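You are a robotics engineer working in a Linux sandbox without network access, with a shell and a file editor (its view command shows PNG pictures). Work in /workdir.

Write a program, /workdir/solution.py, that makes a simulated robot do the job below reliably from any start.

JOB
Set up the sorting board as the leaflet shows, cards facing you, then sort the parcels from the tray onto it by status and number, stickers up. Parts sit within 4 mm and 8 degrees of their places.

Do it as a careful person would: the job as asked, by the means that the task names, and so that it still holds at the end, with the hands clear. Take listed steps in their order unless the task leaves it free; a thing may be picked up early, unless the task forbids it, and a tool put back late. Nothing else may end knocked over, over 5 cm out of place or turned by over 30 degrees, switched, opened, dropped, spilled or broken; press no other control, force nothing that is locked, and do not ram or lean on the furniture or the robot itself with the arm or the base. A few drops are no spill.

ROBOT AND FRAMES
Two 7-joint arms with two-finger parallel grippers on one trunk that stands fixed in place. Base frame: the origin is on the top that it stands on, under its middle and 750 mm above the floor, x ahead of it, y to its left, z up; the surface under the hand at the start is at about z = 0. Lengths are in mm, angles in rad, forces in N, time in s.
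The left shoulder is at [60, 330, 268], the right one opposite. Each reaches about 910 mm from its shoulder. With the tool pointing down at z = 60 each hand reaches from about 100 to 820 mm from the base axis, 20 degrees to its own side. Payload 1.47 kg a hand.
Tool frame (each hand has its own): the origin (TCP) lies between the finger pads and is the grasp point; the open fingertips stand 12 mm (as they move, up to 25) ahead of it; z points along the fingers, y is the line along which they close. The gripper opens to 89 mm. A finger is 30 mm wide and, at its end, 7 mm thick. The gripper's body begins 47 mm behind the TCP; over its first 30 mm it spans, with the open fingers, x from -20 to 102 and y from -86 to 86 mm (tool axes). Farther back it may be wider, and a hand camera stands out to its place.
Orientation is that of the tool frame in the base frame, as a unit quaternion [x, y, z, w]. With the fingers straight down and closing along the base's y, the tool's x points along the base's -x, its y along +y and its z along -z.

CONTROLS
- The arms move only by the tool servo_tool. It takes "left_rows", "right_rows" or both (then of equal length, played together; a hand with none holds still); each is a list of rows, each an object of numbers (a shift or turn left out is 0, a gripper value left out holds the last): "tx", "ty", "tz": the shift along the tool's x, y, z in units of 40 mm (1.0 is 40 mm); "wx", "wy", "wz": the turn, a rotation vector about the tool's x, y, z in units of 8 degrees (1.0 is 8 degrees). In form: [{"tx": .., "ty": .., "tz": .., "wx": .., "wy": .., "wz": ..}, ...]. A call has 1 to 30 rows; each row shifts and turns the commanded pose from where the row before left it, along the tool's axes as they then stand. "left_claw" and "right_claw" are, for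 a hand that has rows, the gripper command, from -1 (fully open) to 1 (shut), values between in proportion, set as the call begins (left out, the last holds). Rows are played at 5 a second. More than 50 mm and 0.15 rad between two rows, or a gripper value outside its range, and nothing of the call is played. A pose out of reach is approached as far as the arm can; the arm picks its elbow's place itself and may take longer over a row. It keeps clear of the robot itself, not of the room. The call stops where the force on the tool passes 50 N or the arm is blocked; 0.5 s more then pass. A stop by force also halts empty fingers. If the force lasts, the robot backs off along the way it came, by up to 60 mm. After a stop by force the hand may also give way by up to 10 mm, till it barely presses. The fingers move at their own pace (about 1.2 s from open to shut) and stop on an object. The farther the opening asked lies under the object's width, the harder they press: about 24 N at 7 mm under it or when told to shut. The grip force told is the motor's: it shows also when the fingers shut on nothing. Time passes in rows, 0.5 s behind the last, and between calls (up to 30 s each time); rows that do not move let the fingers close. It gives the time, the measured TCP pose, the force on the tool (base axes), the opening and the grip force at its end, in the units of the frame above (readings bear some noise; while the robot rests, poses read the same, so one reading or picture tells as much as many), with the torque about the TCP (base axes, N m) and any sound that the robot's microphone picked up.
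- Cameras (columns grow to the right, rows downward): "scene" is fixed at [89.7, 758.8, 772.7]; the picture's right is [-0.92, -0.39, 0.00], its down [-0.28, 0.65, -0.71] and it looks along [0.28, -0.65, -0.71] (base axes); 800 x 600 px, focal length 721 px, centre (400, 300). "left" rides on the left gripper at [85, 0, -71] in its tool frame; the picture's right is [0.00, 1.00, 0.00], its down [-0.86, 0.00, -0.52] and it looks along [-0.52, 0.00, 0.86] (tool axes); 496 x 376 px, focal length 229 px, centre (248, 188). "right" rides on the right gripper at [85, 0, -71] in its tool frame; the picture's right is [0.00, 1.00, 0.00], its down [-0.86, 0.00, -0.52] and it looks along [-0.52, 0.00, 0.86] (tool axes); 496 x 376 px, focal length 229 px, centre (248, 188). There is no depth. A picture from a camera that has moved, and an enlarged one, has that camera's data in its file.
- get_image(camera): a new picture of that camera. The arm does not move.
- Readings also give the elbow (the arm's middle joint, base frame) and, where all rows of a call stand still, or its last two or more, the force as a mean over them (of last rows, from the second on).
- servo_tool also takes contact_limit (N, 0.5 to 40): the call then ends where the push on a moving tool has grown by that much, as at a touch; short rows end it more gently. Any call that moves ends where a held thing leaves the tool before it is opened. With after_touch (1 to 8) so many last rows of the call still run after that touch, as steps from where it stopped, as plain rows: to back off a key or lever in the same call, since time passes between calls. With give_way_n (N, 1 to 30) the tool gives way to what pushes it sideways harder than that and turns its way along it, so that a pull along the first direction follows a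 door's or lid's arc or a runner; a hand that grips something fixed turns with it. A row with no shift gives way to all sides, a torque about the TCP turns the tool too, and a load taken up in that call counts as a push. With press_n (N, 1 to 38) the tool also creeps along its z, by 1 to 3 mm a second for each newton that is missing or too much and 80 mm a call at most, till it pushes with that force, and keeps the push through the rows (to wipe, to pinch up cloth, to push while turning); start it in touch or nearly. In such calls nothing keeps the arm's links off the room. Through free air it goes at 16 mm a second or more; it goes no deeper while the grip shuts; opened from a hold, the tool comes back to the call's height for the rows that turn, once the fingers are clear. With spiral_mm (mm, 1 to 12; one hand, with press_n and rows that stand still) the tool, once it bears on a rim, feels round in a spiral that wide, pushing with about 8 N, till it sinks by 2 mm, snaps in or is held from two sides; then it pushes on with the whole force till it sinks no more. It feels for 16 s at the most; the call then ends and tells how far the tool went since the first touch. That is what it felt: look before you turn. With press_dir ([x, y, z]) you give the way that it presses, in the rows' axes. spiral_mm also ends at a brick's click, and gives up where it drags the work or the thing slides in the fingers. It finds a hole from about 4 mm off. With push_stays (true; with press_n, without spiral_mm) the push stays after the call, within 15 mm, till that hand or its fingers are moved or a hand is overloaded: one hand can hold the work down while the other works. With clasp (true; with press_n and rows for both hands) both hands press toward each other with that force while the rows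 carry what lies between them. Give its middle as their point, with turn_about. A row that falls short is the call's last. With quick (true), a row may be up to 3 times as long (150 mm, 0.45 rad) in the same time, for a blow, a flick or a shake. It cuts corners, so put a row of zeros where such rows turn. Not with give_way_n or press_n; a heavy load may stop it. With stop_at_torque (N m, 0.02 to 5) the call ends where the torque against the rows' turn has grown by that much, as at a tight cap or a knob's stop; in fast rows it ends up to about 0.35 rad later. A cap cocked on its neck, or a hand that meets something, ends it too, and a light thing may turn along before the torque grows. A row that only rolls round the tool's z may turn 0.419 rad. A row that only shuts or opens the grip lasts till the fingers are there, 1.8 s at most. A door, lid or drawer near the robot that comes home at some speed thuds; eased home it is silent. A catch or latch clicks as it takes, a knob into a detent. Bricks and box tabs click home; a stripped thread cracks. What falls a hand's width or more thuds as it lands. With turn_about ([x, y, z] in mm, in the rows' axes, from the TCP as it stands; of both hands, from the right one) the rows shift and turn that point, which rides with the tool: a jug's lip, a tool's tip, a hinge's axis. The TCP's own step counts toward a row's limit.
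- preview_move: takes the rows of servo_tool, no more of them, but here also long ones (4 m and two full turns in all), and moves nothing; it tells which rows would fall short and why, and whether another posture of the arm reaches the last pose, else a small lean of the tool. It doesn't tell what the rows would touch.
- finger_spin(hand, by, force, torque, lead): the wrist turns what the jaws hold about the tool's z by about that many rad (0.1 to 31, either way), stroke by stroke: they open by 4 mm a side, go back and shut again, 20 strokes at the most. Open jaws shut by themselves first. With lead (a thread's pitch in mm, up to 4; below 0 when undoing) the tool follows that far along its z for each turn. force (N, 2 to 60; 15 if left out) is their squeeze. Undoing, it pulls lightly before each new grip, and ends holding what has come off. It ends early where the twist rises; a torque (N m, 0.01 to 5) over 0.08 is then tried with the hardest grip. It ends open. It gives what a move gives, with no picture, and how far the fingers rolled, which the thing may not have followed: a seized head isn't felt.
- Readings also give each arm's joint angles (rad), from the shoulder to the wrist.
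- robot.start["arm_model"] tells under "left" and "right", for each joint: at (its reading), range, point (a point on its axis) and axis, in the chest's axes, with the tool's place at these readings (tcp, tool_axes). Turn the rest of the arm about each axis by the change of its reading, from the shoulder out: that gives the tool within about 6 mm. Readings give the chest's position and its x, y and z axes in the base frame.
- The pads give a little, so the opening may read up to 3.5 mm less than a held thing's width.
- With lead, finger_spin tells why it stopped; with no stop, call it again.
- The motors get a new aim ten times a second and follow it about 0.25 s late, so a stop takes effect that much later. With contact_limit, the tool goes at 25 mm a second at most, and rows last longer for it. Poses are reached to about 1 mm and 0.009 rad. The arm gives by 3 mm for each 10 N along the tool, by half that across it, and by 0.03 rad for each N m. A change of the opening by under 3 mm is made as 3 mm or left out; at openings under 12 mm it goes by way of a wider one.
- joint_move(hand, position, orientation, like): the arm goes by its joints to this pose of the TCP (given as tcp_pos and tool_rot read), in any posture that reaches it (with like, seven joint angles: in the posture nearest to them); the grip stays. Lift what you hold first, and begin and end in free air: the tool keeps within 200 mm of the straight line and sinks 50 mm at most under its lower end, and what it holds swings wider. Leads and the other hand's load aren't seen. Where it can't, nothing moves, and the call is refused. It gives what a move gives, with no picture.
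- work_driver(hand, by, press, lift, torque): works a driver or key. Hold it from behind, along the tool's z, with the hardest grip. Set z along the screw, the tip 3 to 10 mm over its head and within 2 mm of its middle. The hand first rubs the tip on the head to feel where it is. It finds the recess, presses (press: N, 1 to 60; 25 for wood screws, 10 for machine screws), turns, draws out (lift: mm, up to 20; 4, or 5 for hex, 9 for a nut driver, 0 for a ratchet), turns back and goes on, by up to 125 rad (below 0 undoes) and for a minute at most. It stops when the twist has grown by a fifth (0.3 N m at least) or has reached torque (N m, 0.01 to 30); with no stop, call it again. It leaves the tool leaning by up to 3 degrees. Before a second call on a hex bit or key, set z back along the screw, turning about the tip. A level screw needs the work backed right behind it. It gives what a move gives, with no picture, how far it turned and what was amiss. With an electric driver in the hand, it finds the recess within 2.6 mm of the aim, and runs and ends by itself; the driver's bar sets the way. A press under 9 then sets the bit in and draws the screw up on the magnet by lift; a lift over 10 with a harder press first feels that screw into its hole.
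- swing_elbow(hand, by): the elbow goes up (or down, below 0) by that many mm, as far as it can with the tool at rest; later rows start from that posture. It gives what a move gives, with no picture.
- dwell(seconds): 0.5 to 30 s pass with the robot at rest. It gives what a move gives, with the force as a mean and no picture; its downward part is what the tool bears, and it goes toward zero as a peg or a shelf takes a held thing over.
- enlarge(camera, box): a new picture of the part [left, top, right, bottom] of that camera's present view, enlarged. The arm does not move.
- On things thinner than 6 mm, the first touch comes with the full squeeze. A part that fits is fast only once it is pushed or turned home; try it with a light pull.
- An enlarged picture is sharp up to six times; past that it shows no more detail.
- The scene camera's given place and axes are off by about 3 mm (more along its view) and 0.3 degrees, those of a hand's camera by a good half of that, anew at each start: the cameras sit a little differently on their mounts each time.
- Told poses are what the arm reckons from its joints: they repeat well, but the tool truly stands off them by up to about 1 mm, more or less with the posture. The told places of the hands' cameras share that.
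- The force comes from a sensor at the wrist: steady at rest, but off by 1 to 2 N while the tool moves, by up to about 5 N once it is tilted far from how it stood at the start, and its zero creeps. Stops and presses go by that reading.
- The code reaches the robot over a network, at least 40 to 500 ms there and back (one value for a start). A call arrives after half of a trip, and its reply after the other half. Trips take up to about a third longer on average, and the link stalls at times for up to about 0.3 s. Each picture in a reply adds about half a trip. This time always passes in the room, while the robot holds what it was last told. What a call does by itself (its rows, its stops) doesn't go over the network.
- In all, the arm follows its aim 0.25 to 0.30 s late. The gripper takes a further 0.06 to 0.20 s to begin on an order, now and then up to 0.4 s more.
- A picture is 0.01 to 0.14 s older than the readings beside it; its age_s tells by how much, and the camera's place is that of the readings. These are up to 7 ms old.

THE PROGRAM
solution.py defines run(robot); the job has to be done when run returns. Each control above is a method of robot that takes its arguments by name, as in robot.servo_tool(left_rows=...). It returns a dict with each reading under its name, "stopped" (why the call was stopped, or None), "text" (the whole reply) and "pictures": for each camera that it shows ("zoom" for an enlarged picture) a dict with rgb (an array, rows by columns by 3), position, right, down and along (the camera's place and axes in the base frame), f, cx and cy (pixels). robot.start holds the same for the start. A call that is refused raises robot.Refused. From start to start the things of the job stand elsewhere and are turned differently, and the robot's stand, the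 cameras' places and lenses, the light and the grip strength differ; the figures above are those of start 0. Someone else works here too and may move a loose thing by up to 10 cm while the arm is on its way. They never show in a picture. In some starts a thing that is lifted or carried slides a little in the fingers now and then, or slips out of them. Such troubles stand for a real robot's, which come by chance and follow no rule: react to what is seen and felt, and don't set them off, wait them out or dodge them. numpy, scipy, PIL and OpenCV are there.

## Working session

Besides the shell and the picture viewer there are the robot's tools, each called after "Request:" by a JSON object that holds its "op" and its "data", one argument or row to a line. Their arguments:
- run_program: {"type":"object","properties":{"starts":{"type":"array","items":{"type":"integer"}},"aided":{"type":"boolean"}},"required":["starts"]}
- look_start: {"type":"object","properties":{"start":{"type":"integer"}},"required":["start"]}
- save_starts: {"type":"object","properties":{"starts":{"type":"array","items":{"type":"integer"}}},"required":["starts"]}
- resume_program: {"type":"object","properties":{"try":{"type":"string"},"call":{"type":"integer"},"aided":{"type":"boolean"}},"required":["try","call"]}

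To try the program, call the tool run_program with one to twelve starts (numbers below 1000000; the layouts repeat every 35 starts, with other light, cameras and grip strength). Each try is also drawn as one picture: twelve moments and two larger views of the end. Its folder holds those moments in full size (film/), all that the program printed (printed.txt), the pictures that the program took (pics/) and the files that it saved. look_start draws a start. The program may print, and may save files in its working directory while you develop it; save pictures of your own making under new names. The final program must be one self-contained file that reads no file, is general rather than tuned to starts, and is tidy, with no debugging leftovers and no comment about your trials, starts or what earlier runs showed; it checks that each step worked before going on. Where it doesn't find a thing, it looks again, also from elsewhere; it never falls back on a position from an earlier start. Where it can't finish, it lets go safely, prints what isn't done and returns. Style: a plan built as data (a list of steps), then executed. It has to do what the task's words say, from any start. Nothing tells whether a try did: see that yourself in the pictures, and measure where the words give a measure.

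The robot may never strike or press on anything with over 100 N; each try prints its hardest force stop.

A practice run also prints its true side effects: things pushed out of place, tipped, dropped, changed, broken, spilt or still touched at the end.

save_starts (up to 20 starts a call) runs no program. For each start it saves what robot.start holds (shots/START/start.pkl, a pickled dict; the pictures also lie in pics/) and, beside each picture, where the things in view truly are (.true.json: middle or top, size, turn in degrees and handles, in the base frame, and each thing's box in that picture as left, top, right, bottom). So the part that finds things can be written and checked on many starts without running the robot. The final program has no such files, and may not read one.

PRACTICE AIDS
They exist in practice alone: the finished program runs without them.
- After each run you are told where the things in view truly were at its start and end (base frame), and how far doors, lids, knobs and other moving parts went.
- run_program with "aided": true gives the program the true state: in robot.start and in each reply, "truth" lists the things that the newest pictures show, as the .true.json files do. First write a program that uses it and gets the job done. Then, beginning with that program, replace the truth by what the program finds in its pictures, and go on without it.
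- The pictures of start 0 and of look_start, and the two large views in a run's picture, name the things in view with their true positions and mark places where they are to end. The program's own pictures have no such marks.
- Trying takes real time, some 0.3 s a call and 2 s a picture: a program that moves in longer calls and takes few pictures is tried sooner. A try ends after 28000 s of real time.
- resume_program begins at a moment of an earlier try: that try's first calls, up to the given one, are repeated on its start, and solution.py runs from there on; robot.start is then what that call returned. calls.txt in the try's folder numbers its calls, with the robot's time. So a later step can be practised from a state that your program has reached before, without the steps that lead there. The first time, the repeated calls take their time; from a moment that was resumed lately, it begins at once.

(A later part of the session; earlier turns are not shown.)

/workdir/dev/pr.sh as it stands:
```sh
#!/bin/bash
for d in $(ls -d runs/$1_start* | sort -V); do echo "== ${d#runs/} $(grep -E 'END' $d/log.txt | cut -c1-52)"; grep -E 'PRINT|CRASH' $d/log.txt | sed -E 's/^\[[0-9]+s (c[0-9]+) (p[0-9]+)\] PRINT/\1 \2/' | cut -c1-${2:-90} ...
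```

```bash
cd /workdir; dev/pr.sh 053 170 | head -120
```

```text
== 053_start0 [730s c417 p143] END real 1288.60 cpu 52.97 17:15:46
c0 p0 MODE Card
c201 p66 yellow card: dropped on purpose
c231 p77 yellow card: the fingers met something
c262 p88 yellow card: the fingers met something
c293 p99 yellow card: the fingers met something
c324 p110 yellow card: the fingers met something
c355 p121 yellow card: the fingers met something
c386 p132 yellow card: the fingers met something
c417 p143 yellow card: the fingers met something
c417 p143 FAILED yellow card
== 053_start3 [1607s c1028 p391] END real 2937.84 cpu 149.57 17:16
c0 p0 MODE Parcel
c200 p65 yellow parcel 1: dropped on purpose
c250 p92 yellow parcel 1: it had fallen over
c280 p102 yellow parcel 1: the fingers met something
c331 p119 yellow parcel 2: dropped on purpose
c379 p136 yellow parcel 3: dropped on purpose
c439 p173 yellow parcel 3: it had fallen over
c468 p183 yellow parcel 3: the fingers met something
c517 p200 blue parcel 1: dropped on purpose
c547 p213 blue parcel 1: it had fallen over
c596 p230 blue parcel 2: dropped on purpose
c644 p255 blue parcel 2: it had fallen over
c693 p272 blue parcel 3: dropped on purpose
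c742 p289 green parcel 1: dropped on purpose
c770 p300 green parcel 1: it had fallen over
c819 p317 green parcel 2: dropped on purpose
c868 p334 green parcel 3: dropped on purpose
c918 p351 red parcel 1: dropped on purpose
c945 p361 red parcel 1: the red parcel 1 lay where it couldn't be gripped
c994 p378 red parcel 2: dropped on purpose
c1028 p391 Done
== 053_start5 [1741s c1140 p454] END real 3235.96 cpu 239.71 17:15
c0 p0 MODE Parcel
c200 p65 yellow parcel 1: dropped on purpose
c250 p89 yellow parcel 1: it had fallen over
c299 p106 yellow parcel 2: dropped on purpose
c347 p123 yellow parcel 3: dropped on purpose
c411 p164 yellow parcel 3: it had fallen over
c440 p174 yellow parcel 3: the fingers met something
c489 p191 blue parcel 1: dropped on purpose
c538 p208 blue parcel 2: dropped on purpose
c591 p236 blue parcel 2: it had fallen over
c640 p253 blue parcel 3: dropped on purpose
c690 p280 blue parcel 3: it had fallen over
c739 p297 green parcel 1: dropped on purpose
c787 p319 green parcel 1: the tumbled green parcel 1 lay where it couldn't be gripped
c836 p340 green parcel 1: it had fallen over
c885 p357 green parcel 2: dropped on purpose
c934 p374 green parcel 3: dropped on purpose
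c982 p397 green parcel 3: it had fallen over
c1031 p414 red parcel 1: dropped on purpose
c1080 p431 red parcel 2: dropped on purpose
c1106 p441 red parcel 2: the red parcel 2 lay where it couldn't be gripped
c1140 p454 Done
== 053_start6 [536s c371 p169] END real 1039.08 cpu 44.08 17:15:08
c0 p0 MODE Card
c113 p39 divider 3: the divider isn't where it was
c232 p85 yellow card: dropped on purpose
c253 p98 yellow card: the yellow card isn't where it was
c274 p111 yellow card: the yellow card isn't where it was
c294 p123 yellow card: the yellow card isn't where it was
c312 p133 yellow card: the yellow card isn't where it was
c333 p146 yellow card: the yellow card isn't where it was
c351 p157 yellow card: the yellow card isn't where it was
c371 p169 yellow card: the yellow card isn't where it was
c371 p169 FAILED yellow card
== 053_start10 [1092s c643 p222] END real 1997.89 cpu 115.77 17:15:
c0 p0 MODE Divider
c64 p20 divider 1: dropped on purpose
c87 p30 divider 1: the fallen divider lay where it couldn't be gripped
c115 p41 divider 1: the fallen divider lay where it couldn't be gripped
c143 p52 divider 1: the fallen divider lay where it couldn't be gripped
c171 p63 divider 1: the fallen divider lay where it couldn't be gripped
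c220 p77 divider 1: it had fallen over
c270 p95 divider 2: dropped on purpose
c328 p113 divider 3: dropped on purpose
c367 p125 divider 3: it had fallen over
c429 p145 divider 4: dropped on purpose
c460 p156 divider 4: stopped in row 13 (right hand): the force on the tool passed its limit at 50 N (the readings are from after the stop); the commanded pose is now the 
c488 p167 divider 4: the fallen divider lay where it couldn't be gripped
c519 p178 divider 4: the fingers met something
c550 p189 divider 4: the fingers met something
c581 p200 divider 4: the fingers met something
c612 p211 divider 4: the fingers met something
c643 p222 divider 4: the fingers met something
c643 p222 FAILED divider 4
== 053_start12 [543s c339 p112] END real 1032.75 cpu 29.55 17:15:46
c0 p0 MODE Divider
c64 p20 divider 1: dropped on purpose
c111 p36 divider 2: dropped on purpose
c169 p54 divider 3: dropped on purpose
c216 p70 divider 4: dropped on purpose
c255 p82 divider 4: it had fallen over
c306 p100 divider 5: dropped on purpose
c339 p112 Done
== 053_start14 [950s c632 p230] END real 1845.33 cpu 60.46 17:16:33
c0 p0 MODE Card
c203 p66 yellow card: dropped on purpose
c242 p83 yellow card: it had fallen over
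c297 p105 blue card: dropped on purpose
c351 p126 green card: dropped on purpose
c377 p138 green card: stopped in row 5 (right hand): the held thing left the tool; the commanded pose is now the measured one
c405 p149 green card: the fallen green card lay where it couldn't be gripped
c433 p159 green card: it had fallen over
c478 p172 green card: it had fallen over
c526 p185 green card: it had fallen over
c585 p208 red card: dropped on purpose
c632 p230 Done
== 053_start16 [1464s c1153 p506] END real 2922.43 cpu 227.76 17:15
c0 p0 MODE Parcel
c211 p67 yellow parcel 1: dropped on purpose
c238 p77 yellow parcel 1: the yellow parcel 1 lay where it couldn't be gripped
c287 p94 yellow parcel 2: dropped on purpose
c347 p133 yellow parcel 2: the tumbled yellow parcel 2 lay where it couldn't be gripped
c404 p169 yellow parcel 2: the tumbled yellow parcel 2 lay where it couldn't be gripped
c464 p206 yellow parcel 2: it had fallen over
c491 p216 yellow parcel 2: the yellow parcel 2 lay where it couldn't be gripped
c521 p226 yellow parcel 2: the fingers met something
```

```bash
cd /workdir; cat dev/src/60_job*
```

```text
# ---------------------------------------------------------------- the plan

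@dataclass(eq=False)
class Step:
    """Put this part at this place, which is the middle of its underside in the board's frame."""
    label: str
    part: Part
    place: np.ndarray
    can_wait: bool = False


def make_plan():
    """The leaflet's steps in its order: dividers, cards, then the parcels lane by lane."""
    lanes = list(zip(STATUSES, (3, 3, 3, 2), LANE_Y))
    plan = [Step(f"divider {index + 1}", Divider(), frame(DIVIDER_X, y, MAT_Z)) for index, y in enumerate(DIVIDER_Y)]
    plan += [Step(f"{colour} card", Card(colour), frame(CARD_X, y, MAT_Z, yaw=90)) for colour, _, y in lanes]
    plan += [Step(f"{colour} parcel {row + 1}", Parcel(colour, row + 1), frame(ROW_X[row], y, MAT_Z), can_wait=True)
             for colour, count, y in lanes for row in range(count)]
    return plan


# ---------------------------------------------------------------- carrying it out

SURVEY_Z, REST_Z = 480.0, 360.0
CLEAR_Z = 105.0
FINGER_REACH = 30.0
MEETING = frame(350, 0, 220)
UNSEATED = 8.0
AIMED_FOR, ALLOWED = 2.8, 3.6
ATTEMPTS, ROUNDS = 8, 3
STATIONS = np.array(list(product((410, 560), range(-480, 481, 160))))


class Job:
    def __init__(self, robot, plan):
        self.robot, self.plan = robot, plan
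        self.left, self.right = self.arms = Arm(robot, "left"), Arm(robot, "right")
        self.arm = self.left
        self.board = frame(400, np.clip((self.left.pose[1, 3] + self.right.pose[1, 3]) / 2, -190, 0))
        self.placed = {}
        self.grips_tried = Counter()
        self.first_seen = {}
        self.last_seen = {}
        self.vain_searches = 0
        self.step = None
        self.held = None

    def use(self, arm):
        """Makes this the working arm; the other one gets out of its way."""
        if arm is not self.arm:
            self.park(self.arm)
            self.arm = arm

    def park(self, arm):
        """Takes an arm to its own side, but not beyond the tray or the rack, with its shoulder out of the way."""
        y = np.clip(arm.sign * 450, self.board[1, 3] - 560, self.board[1, 3] + 560)
        arm.swing_to(frame(350, y, REST_Z), shoulder_in=1.0)

    def look_down_on(self, x, y, z=SURVEY_Z, pitch=-16):
        views = [eye(x, y, z, pitch + change) for change in (0, -8, 8, -15, 15)]
        self.arm.swing_to(min(views, key=self.arm.strain))
        return self.arm.panorama()

    def surveys(self, hint):
        """Views of the table from above, from the likeliest place outward."""
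        stations = STATIONS + (0, self.board[1, 3])
        first = np.clip(hint, stations.min(0), stations.max(0))
        for x, y in [first] + sorted(stations, key=lambda station: np.linalg.norm(station - first)):
            if self.arm.sign * y < -150:
                self.use(self.left if y > 0 else self.right)
            yield self.look_down_on(x, y)

    def side_views(self, spot):
        """Slanting views of a spot from all round as far as there is room; other ones after a search in vain."""
        for yaw in (140, 90, 30, -30, -90, -140):
            x, y, _ = apply(frame(*spot, yaw=yaw + 35 * self.vain_searches), (230, 0, 0))
            x, y = np.clip(x, 290, 620), np.clip(y, self.board[1, 3] - 620, self.board[1, 3] + 620)
            hand = eye(x, y, 400, (x - spot[0]) / 16 - 22)
            self.use(min(self.arms, key=lambda arm: arm.strain(hand) + 5 * (arm is not self.arm)))
            self.arm.swing_to(hand)
            yield self.arm.look_at(apply(frame(*spot, 40), list(product((-130, 130), (-150, 150), [0]))))

    def board_guesses(self, view):
        """Where the board may be, judging by its print or by a parcel that is on it."""
        yield search_board(view)
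        for step, pose in self.placed.items():
            if isinstance(step.part, Parcel):
                yield from (upright(seen @ inverse(pose)) for seen in self.sightings(step.part, view, view.origin))

    def find_board(self):
        for view in self.surveys(self.board[:2, 3]):
            for guess in self.board_guesses(view):
                if guess is not None and (self.track_board(view, guess, in_each_part=12) or self.track_board(
                        self.look_down_on(max(guess[0, 3], 370), guess[1, 3]), guess, in_each_part=12)):
                    return
        raise Trouble("the board isn't to be seen")

    def track_board(self, view, guess, least=18, in_each_part=0):
        """Brings the board's pose up to date, if a view shows enough lines near a guess, also by lane and by row."""
        parts = [step.part.marks.moved(pose, every=2 if isinstance(step.part, Divider) else 4)
                 for step, pose in self.placed.items() if not isinstance(step.part, Card)]
        guesses = [at_height(guess, 0) @ frame(x) for x in (0, -5, 5)]
        board, sightings = best_fit(view, guesses, [PRINT] + parts, (3.0, 1.0), FLAT_ON_TABLE)
        ahead, behind, left, right = support(sightings)
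        xs, ys, _ = Lines.join([sighting.lines for sighting in sightings]).points.T
        counts = [(np.abs(xs - x) < 42).sum() for x in ROW_X] + [(np.abs(ys - y) < 42).sum() for y in LANE_Y]
        if min(ahead + behind, left + right) < least or min(counts) < in_each_part:
            return False
        self.board = upright(at_height(board, 0))
        return True

    def calibrate(self, arm):
        self.use(arm)
        self.find_board()
        views = []
        for z, turn in ((210, 0), (210, 70), (125, 70), (125, 0), (125, -70), (210, -70)):
            spot = frame(*self.board[:2, 3], z)
            self.use(arm)
            arm.travel(spot @ frame(yaw=arm.bearing(spot) + turn), CLEAR_Z + FINGER_REACH)
            views.append(arm.look())
        mount, self.board = camera_mount(views, self.board)
        arm.mount, arm.balance = arm.mount @ mount, arm.balance * white_balance(views[0], self.board)

    def clear_arms(self):
        for arm in 2 * sorted(self.arms, key=lambda arm: -arm.sign * arm.pose[1, 3]):
            self.park(arm)

    def sightings(self, part, view, near):
        """The poses at which a view shows the part, nearest first."""
        taken = [self.board @ pose for step, pose in self.placed.items() if step.part is not part]
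        for rough in sorted(part.spot(view), key=lambda pose: np.linalg.norm(pose[:2, 3] - near[:2])):
            if all(gap(rough, pose)[0] > 15 for pose in taken):
                pose = part.recognise(self.arm.look_at(part.corners(rough, 20)), rough)
                if pose is not None:
                    yield pose

    def find(self, part):
        """The part in the guise in which it is seen, upright or not, and its pose."""
        lost, is_parcel = self.step in self.last_seen, isinstance(part, Parcel)
        near = self.last_seen.get(self.step, self.board[:2, 3])
        views = self.surveys(near if lost else (400, near[1] + (400 if is_parcel else -340)))
        guises = [part, Tumbled(part) if is_parcel else Fallen(part)]
        if lost and not is_parcel:
            guises.reverse()
        if isinstance(part, Card):
            guises.append(Cocked(part))

        def search(views):
            for view, guise in ((view, guise) for view in views for guise in guises):
                doubtful = isinstance(guise, (Card, Askew)) or lost and is_parcel
                for pose in self.sightings(guise, view, near):
                    if not doubtful or self.is_solid(guise, pose):
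                        return guise, pose
            return None

        found = None
        if lost and not isinstance(part, Divider):
            close_by, kept = tee(chain(islice(views, 1), self.side_views(near)))
            found = search(close_by)
            if found is None and is_parcel:
                found = Bare.search(part, list(kept), near, self.obstacles())
        found = found or search(views)
        if found is None:
            self.vain_searches += 1
            raise Trouble(f"no {part.name} is to be seen")
        guise, pose = found
        self.first_seen.setdefault(part, pose)
        self.last_seen.setdefault(self.step, pose[:2, 3])
        stands = type(guise) in (Cocked, Tumbled) and tilt_of(pose) < 5
        return (part, upright(pose)) if stands else found

    def is_solid(self, part, pose):
        """Whether a step to the side leaves the part at its pose; a drawing in the leaflet or a misread tilt moves."""
        arm, before = self.arm, self.arm.pose
        asides = [frame(*by * upright(pose)[:3, 0]) @ before for by in (-90, 90)]
        arm.move(min(asides, key=lambda aside: arm.strain(aside) + 0.01 * abs(aside[1, 3] - pose[1, 3])), settle=2)
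        again = part.recognise(arm.look_at(part.corners(pose, 20)), pose)
        if again is not None and np.less(gap(again, pose), (7, 9)).all():
            return True
        arm.move(before, settle=2)
        return False

    def obstacles(self):
        """The board and what is on it, each with its pose."""
        things = [(slab, slab.place) for slab in SLABS] + [(step.part, pose) for step, pose in self.placed.items()]
        return [(thing, self.board @ pose) for thing, pose in things]

    def obstacles_around(self, part, pose):
        """The same, and the loose parts that are to be seen beside this one."""
        view, column = self.look_down_on(*pose[:2, 3]), at_height(upright(pose), CLEAR_Z)
        return self.obstacles() + [(step.part, seen) for step in self.plan if step not in self.placed
                                   for seen in step.part.spot(view) if part.distances(column, seen[:3, 3]) > 8]

    def choose_grip(self, step, pose, obstacles):
        """The least effort, and the arm, the hand's pose on the part and the part's way round that it takes.

        A grip that has failed again and again counts as more effort, so that another gets its turn.
        """
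        part, options = step.part, []
        for arm, yaw, lean, turn in product(self.arms, part.headings, part.leans, part.symmetries):
            grip = frame(yaw=yaw) @ part.grip(pose, lean)
            hands = [pose @ grip, self.board @ step.place @ frame(yaw=turn) @ part.at_rest @ grip]
            strain = max(arm.strain(frame(z=z) @ hand) for hand in hands for z in (0, 90))
            twist = max(abs(arm.twist(hand)) for hand in hands)
            effort = strain + 0.3 * abs(lean) + 0.02 * twist + 2 * (arm is not self.arm)
            points = apply(hands[0], hand_points(part.opening))
            effort += sum((thing.distances(at, points) < 2).sum() for thing, at in obstacles)
            way = step, arm, yaw, lean
            options.append((way, (effort + 5 * (self.grips_tried[way] // 2), arm, grip, turn)))
        way, choice = min(options, key=lambda option: option[1][0])
        self.grips_tried[way] += 1
        return choice

    def holds(self, part):
        least, most = part.held_widths
        return least < self.arm.reading("gripper_width") < most and self.arm.reading("finger_force") > 1.5

    def pick(self, part, pose, grip):
        """Takes hold of the part, and tells where it then is."""
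        arm = self.arm
        arm.travel(pose @ frame(z=60) @ grip, CLEAR_Z + FINGER_REACH)
        pose = part.pinpoint(arm.look_at(part.corners(pose, 20)), pose)
        if pose is None:
            raise Trouble(f"the {part.name} isn't where it was")
        if isinstance(part, Parcel):
            on_board = (np.abs(inverse(self.board) @ pose)[:2, 3] < BOARD_HALF).all()
            part.height = min(part.height, pose[2, 3] - (MAT_Z if on_board else TRAY_Z))
        if part.is_hemmed_in(pose @ grip, self.obstacles()):
            self.make_room(part, pose, grip)
            raise Trouble(f"the {part.name} lay where it couldn't be gripped")
        arm.set_fingers(part.opening)
        arm.move_exactly(pose @ frame(z=part.approach) @ grip, within=1.8)
        if arm.move(pose @ grip, step=part.pace, touch=6):
            if gap(arm.pose, pose @ grip)[0] > part.leeway:
                if part.slides:
                    self.make_room(part, pose, grip)
                raise Trouble("the fingers met something")
            arm.move(arm.pose @ frame(z=tip_length(part.width) - tip_length(part.opening)))
        arm.set_fingers(part.shut)
        if not self.holds(part):
            raise Trouble(f"the fingers missed the {part.name}")
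        self.held = inverse(arm.pose) @ pose
        if isinstance(part, Parcel):
            part.width = min(part.width, arm.reading("gripper_width"))
            part.opening = part.width + part.release
        return pose

    def make_room(self, part, pose, grip):
        """Slides a part, with the fingertips on its top, to where it lies flat and the fingers have room."""
        def effort(arm, hand):
            return arm.strain(hand) + 0.02 * abs(arm.twist(hand)) + 5 * (arm is not self.arm)

        hands = [upright(pose) @ frame(z=tip_length(0), yaw=yaw) for yaw in (0, 180)]
        arm, pressing = min(product(self.arms, hands), key=lambda way: effort(*way))
        self.use(arm)
        shift = part.way_out(pose, grip, self.obstacles_around(part, pose))
        force = part.flattening_force if tilt_of(pose) > 8 else DRAG_FORCE
        shares = 0, 0, 0, 0, 1 + LAG_PER_NEWTON * force / np.linalg.norm(shift), 1
        arm.set_fingers(22)
        arm.travel(pressing @ frame(z=50), CLEAR_Z + FINGER_REACH)
        if abs(self.lower(pressing, 8)) < 6 + tilt_of(pose) / 2:
            arm.move(*[frame(*share * shift) @ arm.pose for share in shares], step=2.5, press_n=force)

    def measure_held(self, part):
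        arm = self.arm
        self.last_seen[self.step] = (arm.pose @ self.held)[:2, 3]
        held = part.in_hand(arm.look_at(part.corners(arm.pose @ self.held, 12)), arm.pose, self.held)
        if not self.holds(part):
            raise Trouble(f"the {part.name} has left the fingers")
        if held is not None:
            self.held = held

    def lower(self, seat, start):
        """Feels its way down to the hand pose `seat`, from this far above, and tells how far short it stops."""
        arm = self.arm
        if not arm.move(frame(z=start) @ seat, step=5, touch=6):
            arm.move(frame(z=-7) @ seat, step=1.5, touch=4)
        return arm.pose[2, 3] - seat[2, 3]

    def hover(self, part, pose):
        """Carries the held part to above this pose, clear of all that is on the board."""
        self.arm.rise((at_height(self.arm.pose @ self.held, CLEAR_Z + part.height) @ inverse(self.held))[2, 3], step=20)
        self.arm.cross(at_height(pose, CLEAR_Z + part.height) @ inverse(self.held), step=20)

    def set_down(self, step, turn):
        """Brings the held part home to its place, as the height at which it stops confirms."""
        arm, part = self.arm, step.part

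        def seat(x=0.0, y=0.0, z=0.0):
            return self.board @ step.place @ frame(x, y, z + part.height, turn) @ inverse(self.held)

        for x, y in part.nudges:
            for lookout in (seat(*part.lookout), self.board @ frame(60, yaw=yaw_of(inverse(self.board) @ seat()))):
                self.hover(part, upright(lookout @ self.held))
                if self.track_board(arm.look(), self.board, least=12):
                    break
            else:
                raise Trouble("the board isn't where it was")
            self.hover(part, seat() @ self.held)
            self.measure_held(part)
            arm.move_exactly(seat(x, y, 62), within=1.8)
            if self.lower(seat(x, y), 9 if isinstance(part, Parcel) else 23) < UNSEATED:
                return
            if isinstance(part, Divider):
                self.gauge(seat(0, 9, RAIL_Z - MAT_Z))
        raise Trouble(f"the {part.name} doesn't go down into its place")

    def gauge(self, on_rails):
        """Levels a divider on top of the rails, which also shows how far it has slid down in the fingers."""
        arm = self.arm
        arm.travel(frame(z=50) @ on_rails, on_rails[2, 3] + 50, step=20)
        if arm.move(frame(z=-7) @ on_rails, step=2, touch=11):
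            self.held = frame(z=on_rails[2, 3] - arm.pose[2, 3]) @ self.held

    def put_back(self, part, pose):
        self.hover(part, pose)
        self.measure_held(part)
        self.lower(pose @ inverse(self.held), 23)

    def let_go(self, part):
        arm = self.arm
        if arm.reading("gripper_width") < part.held_widths[1]:
            arm.set_fingers(arm.reading("gripper_width") + part.release)
        if self.held is not None:
            self.last_seen[self.step], self.held = (arm.pose @ self.held)[:2, 3], None
        arm.rise(CLEAR_Z + FINGER_REACH, step=20)
        arm.set_fingers(FULL_OPENING)

    def hand_over(self, fallen):
        """Has the other hand take a fallen plate by its top edge, whichever that is; tells whether it did."""
        giver, plate = self.arm, fallen.plate
        taker = self.left if giver is self.right else self.right
        giver.rise(MEETING[2, 3], step=20)
        for turn in (0, 180):
            offered = MEETING @ frame(roll=-45 * giver.sign) @ frame(z=fallen.height / 2, yaw=turn)
            giver.move(offered @ inverse(self.held), step=20)
            self.measure_held(fallen)
            top = MEETING @ frame(roll=-45 * taker.sign) @ frame(z=plate.height / 2, yaw=turn + 180 - yaw_of(self.held))
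            self.arm = taker
            try:
                self.pick(plate, top, frame(fallen.offset, 0, -8))
            except Trouble:
                taker.back_off(plate.release, 80)
                self.use(giver)
            else:
                giver.back_off(fallen.release, 120)
                self.park(giver)
                return True
        return False

    def waiting_place(self, part):
        """Where a part can be stood, or a fallen plate laid, for a moment: in the board's frame, like a place."""
        if isinstance(part, Tumbled):
            return frame((ROW_X[1] + ROW_X[2]) / 2, LANE_Y[-1], MAT_Z, yaw=90)
        plate = part.plate if isinstance(part, Fallen) else part
        lane = min(LANE_Y, key=lambda y: abs(apply(self.board, (0, y, 0))[1]) + 0.1 * abs(y))
        if isinstance(plate, Divider):
            return frame(DIVIDER_X, lane, RAIL_Z)
        if part is plate:
            return frame(ROW_X[1], lane, MAT_Z)
        rack = np.median([pose for seen, pose in self.first_seen.items() if isinstance(seen, Divider)], axis=0)
        return inverse(self.board) @ frame(*rack[:2, 3], RACK_Z)

    def stand_up(self, lying, pose):
        """Sets a part upright on the board; a card that can be had only by its ends is laid in the open first."""
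        options, obstacles = [], self.obstacles_around(lying, pose)
        for part, at, awkward in lying.holds(pose, obstacles):
            effort, arm, grip, _ = self.choose_grip(Step(part.name, part, self.waiting_place(part)), at, obstacles)
            options.append((effort + awkward, arm, grip, part, at))
        effort, arm, grip, part, pose = min(options, key=lambda option: option[0])
        try:
            if effort > 30 and part.slides:
                self.make_room(part, pose, grip)
                raise Trouble(f"the {part.name} lay where it couldn't be gripped")
            self.use(arm)
            self.pick(part, pose, grip)
            if part.changes_hands and self.hand_over(part):
                part = part.plate
            tops = [self.board @ self.waiting_place(part) @ frame(yaw=yaw) @ part.at_rest for yaw in (0, 180)]
            self.put_back(part, min(tops, key=lambda top: abs(self.arm.twist(top @ inverse(self.held)))))
        finally:
            self.let_go(part)

    def inspect(self, step, tolerance):
        """Looks whether the step's part sits in its place, to within so many mm."""
        part, goal = step.part, step.place @ frame(z=step.part.height)
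        self.placed.pop(step, None)
        viewpoint = goal @ frame(*part.viewpoint)
        while not self.track_board(self.look_down_on(*(self.board @ viewpoint)[:2, 3], 400, -24), self.board):
            before = self.board
            self.find_board()
            if gap(before, self.board)[0] < 3:
                raise Trouble("the board can't be made out")
        pose = part.recognise(self.arm.look_at(part.corners(self.board @ goal, 20)), self.board @ goal)
        if pose is None or not part.sits(inverse(self.board @ goal) @ pose, tolerance):
            return False
        self.placed[step] = inverse(self.board) @ pose
        return True

    def put(self, step):
        self.step, part = step, step.part
        if step in self.last_seen and self.inspect(step, AIMED_FOR):
            return
        guise, pose = self.find(part)
        if guise is not part:
            self.stand_up(guise, pose)
            raise Trouble("it had fallen over")
        _, arm, grip, turn = self.choose_grip(step, pose, self.obstacles())
        self.use(arm)
        try:
            pose = self.pick(part, pose, grip)
            self.set_down(step, turn)
        except Trouble:
            if self.held is not None and self.holds(part):
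                self.put_back(part, pose)
            raise
        finally:
            self.let_go(part)
        if not self.inspect(step, AIMED_FOR):
            raise Trouble("it doesn't sit in its place")

    def persist(self, label, action, *arguments):
        """Tries an action till it goes through, and tells whether it did."""
        for _ in range(ATTEMPTS):
            try:
                action(*arguments)
                return True
            except (Trouble, self.robot.Refused) as trouble:
                print(f"{label}: {trouble}")
        return False

    @property
    def undone(self):
        return [step for step in self.plan if step not in self.placed]

    def work_through(self):
        """Takes the open steps in order, then checks all that is on the board; tells whether it got that far."""
        if not all(self.persist(step.label, self.put, step) or step.can_wait for step in self.undone):
            return False
        return all(self.persist(step.label, self.inspect, step, ALLOWED) for step in list(self.placed))

    def execute(self):
        preparations = [("making room", self.clear_arms)]
        preparations += [(f"{arm.side} camera", self.calibrate, arm) for arm in self.arms]
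        going = all(self.persist(*item) for item in preparations)
        for _ in range(ROUNDS):
            going = going and self.undone and self.work_through()
        self.persist("clearing the hands", self.clear_arms)
        print("Not done: " + ", ".join(step.label for step in self.undone) if self.undone else "Done.")


def run(robot):
    Job(robot, make_plan()).execute()
```

```bash
cd /workdir; dev/pr.sh 053 170 | sed -n '120,220p'
```

```text
c521 p226 yellow parcel 2: the fingers met something
c570 p243 yellow parcel 3: dropped on purpose
c596 p253 yellow parcel 3: the yellow parcel 3 lay where it couldn't be gripped
c626 p265 yellow parcel 3: it had fallen over
c675 p282 blue parcel 1: dropped on purpose
c724 p299 blue parcel 2: dropped on purpose
c773 p316 blue parcel 3: dropped on purpose
c815 p333 green parcel 1: the green parcel 1 isn't where it was
c838 p341 green parcel 1: dropped on purpose
c867 p352 green parcel 1: it had fallen over
c916 p369 green parcel 2: dropped on purpose
c964 p386 green parcel 3: dropped on purpose
c1059 p446 green parcel 3: no green parcel 3 is to be seen
c1153 p506 green parcel 3: no green parcel 3 is to be seen
c1153 p506 green parcel 3: skip
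c1153 p506 green parcel 3: skip
c1153 p506 green parcel 3: skip
c1153 p506 green parcel 3: skip
c1153 p506 green parcel 3: skip
c1153 p506 FAILED green parcel 3
== 053_start18 [459s c390 p207] END real 997.94 cpu 70.52 17:16:33 
c0 p0 MODE Parcel
c200 p65 yellow parcel 1: dropped on purpose
c292 p133 yellow parcel 1: no yellow parcel 1 is to be seen
c390 p207 yellow parcel 1: no yellow parcel 1 is to be seen
c390 p207 yellow parcel 1: skip
c390 p207 yellow parcel 1: skip
c390 p207 yellow parcel 1: skip
c390 p207 yellow parcel 1: skip
c390 p207 yellow parcel 1: skip
c390 p207 FAILED yellow parcel 1
== 053_start21 [615s c367 p121] END real 1164.87 cpu 29.43 17:15:08
c0 p0 MODE Divider
c64 p20 divider 1: dropped on purpose
c83 p27 divider 1: stopped in row 4 (right hand): the held thing left the tool; the commanded pose is now the measured one
c141 p45 divider 2: dropped on purpose
c188 p61 divider 3: dropped on purpose
c235 p77 divider 4: dropped on purpose
c293 p95 divider 5: dropped on purpose
c332 p107 divider 5: it had fallen over
c367 p121 Done
== 053_start27 [783s c417 p138] END real 1460.23 cpu 42.66 17:15:49
c0 p0 MODE Divider
c64 p20 divider 1: dropped on purpose
c113 p36 divider 2: dropped on purpose
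c157 p50 divider 2: it had fallen over
c196 p62 divider 2: it had fallen over
c247 p80 divider 3: dropped on purpose
c294 p96 divider 4: dropped on purpose
c333 p108 divider 4: it had fallen over
c384 p126 divider 5: dropped on purpose
c417 p138 Done
== 053_start33 [538s c393 p133] END real 1095.00 cpu 44.48 17:16:34
c0 p0 MODE Divider
c64 p20 divider 1: dropped on purpose
c111 p36 divider 2: dropped on purpose
c158 p52 divider 3: dropped on purpose
c182 p62 divider 3: the fallen divider lay where it couldn't be gripped
c222 p74 divider 3: it had fallen over
c270 p90 divider 4: dropped on purpose
c309 p102 divider 4: it had fallen over
c361 p121 divider 5: dropped on purpose
c393 p133 Done
```

```bash
cd /workdir; cat dev/src/45_fallen*; cat dev/src/05_const*
```

```text
class Fallen(Part):
    """A plate that lies on its side, which is then its top. Crosswise, its x runs along the plate's height.

    It is held edge to edge, and so only gently, or it would buckle.
    """
    visible_depth, release = 0.0, 10.0
    symmetries, leans = (0, 180), (0,)
    approach, pace, leeway = 55.0, 2.5, 5.5
    least_room, finger_room, flattening_force = -1.0, 10.0, 24.0

    def __init__(self, plate, crosswise=False):
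        self.plate, self.changes_hands, self.name = plate, not crosswise, f"fallen {plate.name}"
        self.length, self.width = (plate.height, plate.length) if crosswise else (plate.length, plate.height)
        self.height, self.offset = plate.width, 0 if crosswise else min(self.length / 2 - 16, 53)
        self.opening, self.shut = self.width + 9, self.width - 3
        self.held_widths = (self.width - 5, self.width + 3)

    def grip(self, pose, lean):
        return frame(self.offset, 0, tip_length(self.opening) - self.height - 2)

    def holds(self, pose, obstacles):
        """The ways to take it, each as a part with its pose and with how awkward it is."""
        for part, at, awkward in ((self, pose, 0), (Fallen(self.plate, crosswise=True), pose @ frame(yaw=90), 10)):
            if part.opening <= FULL_OPENING:
                yield part, at, awkward + 30 * (abs(at[2, 1]) > 0.45 or tilt_of(at) > 35)

    def face_level(self, rgb):
        return tint(rgb, self.plate.colour)

    def level_at(self, view, pose):
        """What the side at this pose stands out by: the face's colour, a card's white back, or None."""
        rgb = Chart(view, pose, 0.45 * self.length, 0.45 * self.width, 2.0).rgb
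        if (np.percentile(purity(rgb, self.plate.colour), (35, 90)) > (0.15, 0.45)).all():
            return self.face_level
        grey = np.median(np.ptp(rgb, axis=2) / (rgb.max(2) + 1)) < 0.13
        bright = np.percentile(whiteness(rgb), 35) > 0.55 * np.percentile(whiteness(view.rgb), 99)
        return whiteness if grey and bright and isinstance(self.plate, Card) else None

    def spot(self, view):
        chart = Chart(view, frame(*view.origin[:2], 25), 380, 260, 1.0)
        white = cv2.morphologyEx(whiteness(chart.rgb), cv2.MORPH_OPEN, np.ones((7, 7)))
        lengths, widths = np.outer((self.length, self.width), (0.6, 1.2))
        return [pose for level in (self.face_level(chart.rgb), white)
                for pose in chart.rectangles(level, lengths, widths, 0.8) if self.level_at(view, pose)]

    def fit_side(self, view, guesses, reaches, slack=FREELY, of_each_edge=0.25, of_all=0.65):
        """The pose at which its outline shows, if enough of that does."""
        level = self.level_at(view, guesses[0]) or whiteness
        outline = Lines.rectangle(self.length - 1, self.width - 0.5, 4 + self.length / 50, 5)
        pose, sightings = best_fit(view, guesses, [Marks(outline, falling(level, 0.2), 4)], reaches, slack)
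        shares = support(sightings) / outline.per_side()
        whole = shares.min() >= of_each_edge and shares.mean() > of_all
        return pose if whole and -3 < pose[2, 3] < 75 and tilt_of(pose) < 65 else None

    def recognise(self, view, pose):
        """A slight roll hardly shows from above, so it counts as level where that fits."""
        turns, tilts = [pose, pose @ frame(yaw=90)], ((0, 0), (-35, 0), (35, 0), (0, -35), (0, 35))
        tilted = [turn @ frame(pitch=pitch, roll=roll) for turn in turns for pitch, roll in tilts]
        pose = self.fit_side(view, turns, (12, 4, 1.5), (*FREELY[:5], 0), of_each_edge=0.75)
        if pose is None:
            pose = self.fit_side(view, tilted, (12, 4, 1.5))
        return pose if pose is not None and self.level_at(view, pose) else None

    def pinpoint(self, view, pose):
        return self.fit_side(view, [pose], (6, 1.5), of_each_edge=0, of_all=0.5)

    def in_hand(self, view, hand, held):
        return frame(held[0, 3], 0, held[2, 3], yaw=180 * (held[1, 1] < 0))


class Askew(Part):
    """A part that doesn't stand upright, known by its sticker.

    Its frame is that of a box round it, in which the part is turned as given.
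    """
    symmetries, headings, leans = (0, 180), (0,), (0,)
    lean_to_take, lean_to_set_down = 18.0, 47.0

    def __init__(self, part, turned=frame(), size=None):
        self.part, self.name = part, f"tumbled {part.name}"
        self.size = np.array(size or (part.length, part.width, part.height))
        self.length, self.width, self.height = np.abs(turned[:3, :3]) @ self.size
        self.inside = frame(*-turned[:3, 3] - (0, 0, self.height / 2)) @ turned @ frame(z=part.height / 2)
        self.tilt = np.degrees(np.arctan2(turned[0, 2], turned[2, 2]))
        self.lean = np.clip(self.tilt - self.lean_to_set_down, 0, self.lean_to_take)
        self.visible_depth, self.opening = self.height, min(self.width + self.release, FULL_OPENING)

    @property
    def at_rest(self):
        """It is set down so nearly upright that it settles that way."""
        turn = frame(pitch=-min(self.tilt, self.lean + self.lean_to_set_down))
        axes = (turn @ self.inside)[:3, :3]
        length, _, height = np.abs(axes) @ self.size
        return frame(min(45 - length / 2, 14 * axes[0, 2]), 0, height / 2) @ turn @ frame(z=self.height / 2)

    def grip(self, pose, lean):
        to_surface = 0.5 / (np.abs(self.inside[2, :3]) / self.size).max()
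        return frame(z=to_surface - self.height / 2 - self.grip_depth, pitch=self.lean)

    def holds(self, pose, obstacles):
        """The ways to take it, with the box's x toward where the part's top faces."""
        for across in pose[:3, self.closing_axes].T:
            x, y, z = across * np.copysign(1, np.cross(pose[:3, 2], across)[2])
            slope = np.degrees(np.arcsin(z))
            box = frame(yaw=np.degrees(np.arctan2(-x, y)), roll=np.clip(slope, -15, 15))
            way = type(self)(self.part, inverse(box) @ pose)
            yield way, pose @ inverse(way.inside), (slope / 8) ** 2

    def recognise(self, view, pose):
        """Of the poses at which the sticker reads right, takes the one that its panel fits best."""
        part, fits = self.part, []
        for guess in chain(*self.stickers(view)):
            if part.reads_right(view, guess):
                sticker, (sighting,) = fit(view, guess, [part.panel], (3, 1.5, 1.0), FREELY)
                shares = sighting.lines.per_side() / part.panel.lines.per_side()
                if shares.min() >= 0.25 and shares.mean() > 0.7 and part.reads_right(view, sticker):
                    fits.append((np.exp(-(sighting.misses(sticker) / 0.2) ** 2).sum(), sticker))
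        return max(fits, key=lambda fitted: fitted[0])[1] @ inverse(part.sticker) if fits else None

    def pinpoint(self, view, pose):
        """The sticker doesn't show from above, so the fingers have to feel their way."""
        return pose

    def in_hand(self, view, hand, held):
        return held


class Cocked(Askew):
    """A card that stands on a side or on a corner."""
    closing_axes, grip_depth, slides = [1], 0.0, False
    held_widths, release = Plate.held_widths, 21.0

    def stickers(self, view):
        """For each pale patch of the card's colour, the poses at which its face would look like that."""
        for corners in view.patches(paleness(view.rgb) * (purity(view.rgb, self.part.colour) > 0.1)):
            yield [pose for pose in view.poses_of(corners, CARD_PANEL)
                   if 0 < pose[2, 3] < 150 and 55 < tilt_of(pose) < 125]

    def spot(self, view):
        pose = self.recognise(view, None)
        return [] if pose is None else [pose]


class Tumbled(Askew):
    """A parcel that lies aslant; it can be taken by its ends or by its sides."""
    closing_axes, grip_depth = [0, 1], 10.0
    held_widths, release, finger_room, least_room = (27.0, 82.0), 12.0, 8.0, 1.0

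    def stickers(self, view):
        """For each patch of the parcel's colour, the poses at which a sticker would look like that."""
        for corners in view.patches(tint(view.rgb, self.part.colour)):
            yield [pose for pose in view.poses_of(corners, STICKER) if -40 < pose[2, 3] < 150 and tilt_of(pose) < 75]

    def spot(self, view):
        return [frame(*poses[0][:3, 3]) for poses in self.stickers(view) if poses]

    def pinpoint(self, view, pose):
        sticker = self.part.fit_sticker(view, [pose @ self.inside], (5, 5, 5, 2, 0.3, 0.3))
        return pose if sticker is None else sticker @ inverse(self.inside @ self.part.sticker)


class Bare(Tumbled):
    """A tumbled parcel that is known only by the plain side that is up, as these views show it."""

    def __init__(self, parcel, box, views):
        super().__init__(parcel, frame(pitch=90), box[::-1])
        self.views = views

    def stencils(self, yaw):
        """Weights, on a chart of 2 mm pitch, for the four edges of its top at this heading and for its inside."""
        x, y, _ = np.moveaxis(apply(frame(yaw=-yaw), grid(range(-50, 51, 2), range(-50, 51, 2))), -1, 0)
        beyond = np.array([x, -x, y, -y]) - np.repeat((self.length, self.width), 2)[:, None, None] / 2 + 1
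        rims = np.exp(-(beyond / 1.5) ** 2) * (beyond == beyond.max(0))
        return [stencil / stencil.sum() for stencil in (*rims, beyond.max(0) < -4)]

    @staticmethod
    def matches(boxes, yaws, views, plane, reach, obstacles=()):
        """For each box and heading, how well and where on a plane the views best agree on a plain top like that."""
        charts = [Chart(view, plane, reach + 50, reach + 50, 2.0) for view in views]
        count = np.maximum(sum(chart.seen for chart in charts), len(views) / 2)
        edges = (sum(chart.edges() for chart in charts) / count).astype(np.float32)
        cardboard = np.minimum(1.3 * sum(is_cardboard(chart.rgb) for chart in charts) / count, 1).astype(np.float32)
        below = apply(plane, grid(range(-reach, reach + 1, 2), range(-reach, reach + 1, 2), -22))
        free = np.all([thing.distances(at, below) > 0 for thing, at in obstacles], axis=0)
        for box, yaw in product(boxes, yaws):
            *rims, inside = box.stencils(yaw)
            outlined = cv2.filter2D(edges, -1, np.mean(rims, axis=0) - inside / 2)
            scores = (outlined * cv2.filter2D(cardboard, -1, inside) ** 3)[25:-25, 25:-25] * free
            row, column = np.unravel_index(scores.argmax(), scores.shape)
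            sides = [(rim * edges[row:row + 51, column:column + 51]).sum() + 1e-3 for rim in rims]
            score = scores[row, column] * np.sqrt(min(sides) / np.mean(sides))
            yield score, box, charts[0].pose_at(row + 25, column + 25, yaw)

    @classmethod
    def search(cls, parcel, views, spot, obstacles):
        """The parcel in this guise and its pose, if the views show it near the spot."""
        length, width, height = parcel.length, parcel.width, parcel.height
        boxes = [cls(parcel, box, views)
                 for box in ((length, height, width), (length, width, height), (width, height, length))]
        planes = [frame(*spot, z) for z in range(33, 106, 3)]
        sweep = (cls.matches(boxes, range(0, 180, 6), views, plane, 140, obstacles) for plane in planes)
        score, box, pose = max(chain(*sweep), key=lambda match: match[0])
        return (box, pose) if score > 0.45 else None

    def plainness(self, pose, obstacles):
        """How much of the side toward +x is plain cardboard, as far as the views show it."""
        points = apply(pose, list(product([self.length / 2], np.linspace(-0.35, 0.35, 9) * self.width,
                                          np.linspace(-0.65, -0.2, 6) * self.height)))
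        samples = [0.7] * 15
        for view in self.views:
            sight = (view.origin - pose[:3, 3]) / np.linalg.norm(view.origin - pose[:3, 3])
            rays = points[:, None] + np.arange(3, 70, 3)[:, None] * sight
            clear = np.all([thing.distances(at, rays).min(1) > 2 for thing, at in obstacles], axis=0)
            colours = view.sample(points)
            if sight @ pose[:3, 0] > 0.3:
                samples += list(is_cardboard(colours[clear & (colours.max(-1) > 28)]))
        return np.mean(samples)

    def holds(self, pose, obstacles):
        """The ways to take it so as to turn one of its sides up, best the one that is least plain."""
        crosswise = Bare(self.part, (self.width, self.length, self.height), self.views)
        ways = [(part, pose @ frame(yaw=yaw)) for part, yaw in zip((self, crosswise) * 2, range(0, 360, 90))]
        doubts = [50 * part.plainness(at, obstacles) + abs(part.length - self.part.height) for part, at in ways]
        return [(*way, min(doubt - min(doubts), 24)) for way, doubt in zip(ways, doubts)]

    def pinpoint(self, view, pose):
        score, _, pose = max(self.matches([self], range(-9, 10, 3), [view], pose, 10), key=lambda match: match[0])
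        return pose if score > 0.1 else None


class Slab(Part):
    """The body of the board or one of its rails, as something that may be in the way."""

    def __init__(self, near, far, top):
        self.length, self.width, self.place = far - near, 2 * BOARD_HALF[1], frame((near + far) / 2, 0, top)


SLABS = Slab(-160, 160, MAT_Z), Slab(-160, -140, RAIL_Z), Slab(115, 160, RAIL_Z)


# ---------------------------------------------------------------- the kit (mm)

# The board's frame lies under its middle, with x toward the card rail.
BOARD_HALF = (160.0, 215.0)
MAT_Z = 14.3
BOX = (77.0, 59.0)
ROW_X = (72.0, -12.0, -96.0)
LANE_Y = (150.0, 50.0, -50.0, -150.0)
DIVIDER_X, DIVIDER_Y = -12.8, (200.0, 100.0, 0.0, -100.0, -200.0)
CARD_X = 144.3
RAIL_Z = 32.0
RACK_Z = 8.0
TRAY_Z = 3.0
STICKER, STICKER_PANEL, CARD_PANEL = (27.7, 42.8), (23.1, 38.2), (72.0, 48.0)
STICKER_TO_END, LABEL_TO_END = 17.7, 3.7
MAT_COLOUR = np.array([0.96, 1.01, 1.03])
STATUSES = ("yellow", "blue", "green", "red")
HUES = {"yellow": 47, "blue": 214, "green": 128, "red": 2, "navy": 232, "cardboard": 37}
DIGITS = (((0.3, 0.2), (0.62, 0.0), (0.5, 1.0)),
          ((0.1, 0.25), (0.4, 0.0), (0.8, 0.05), (0.92, 0.3), (0.0, 1.0), (1.0, 0.98)),
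          ((0.15, 0.05), (0.9, 0.0), (0.5, 0.42), (0.95, 0.65), (0.65, 0.98), (0.0, 0.95)))
```

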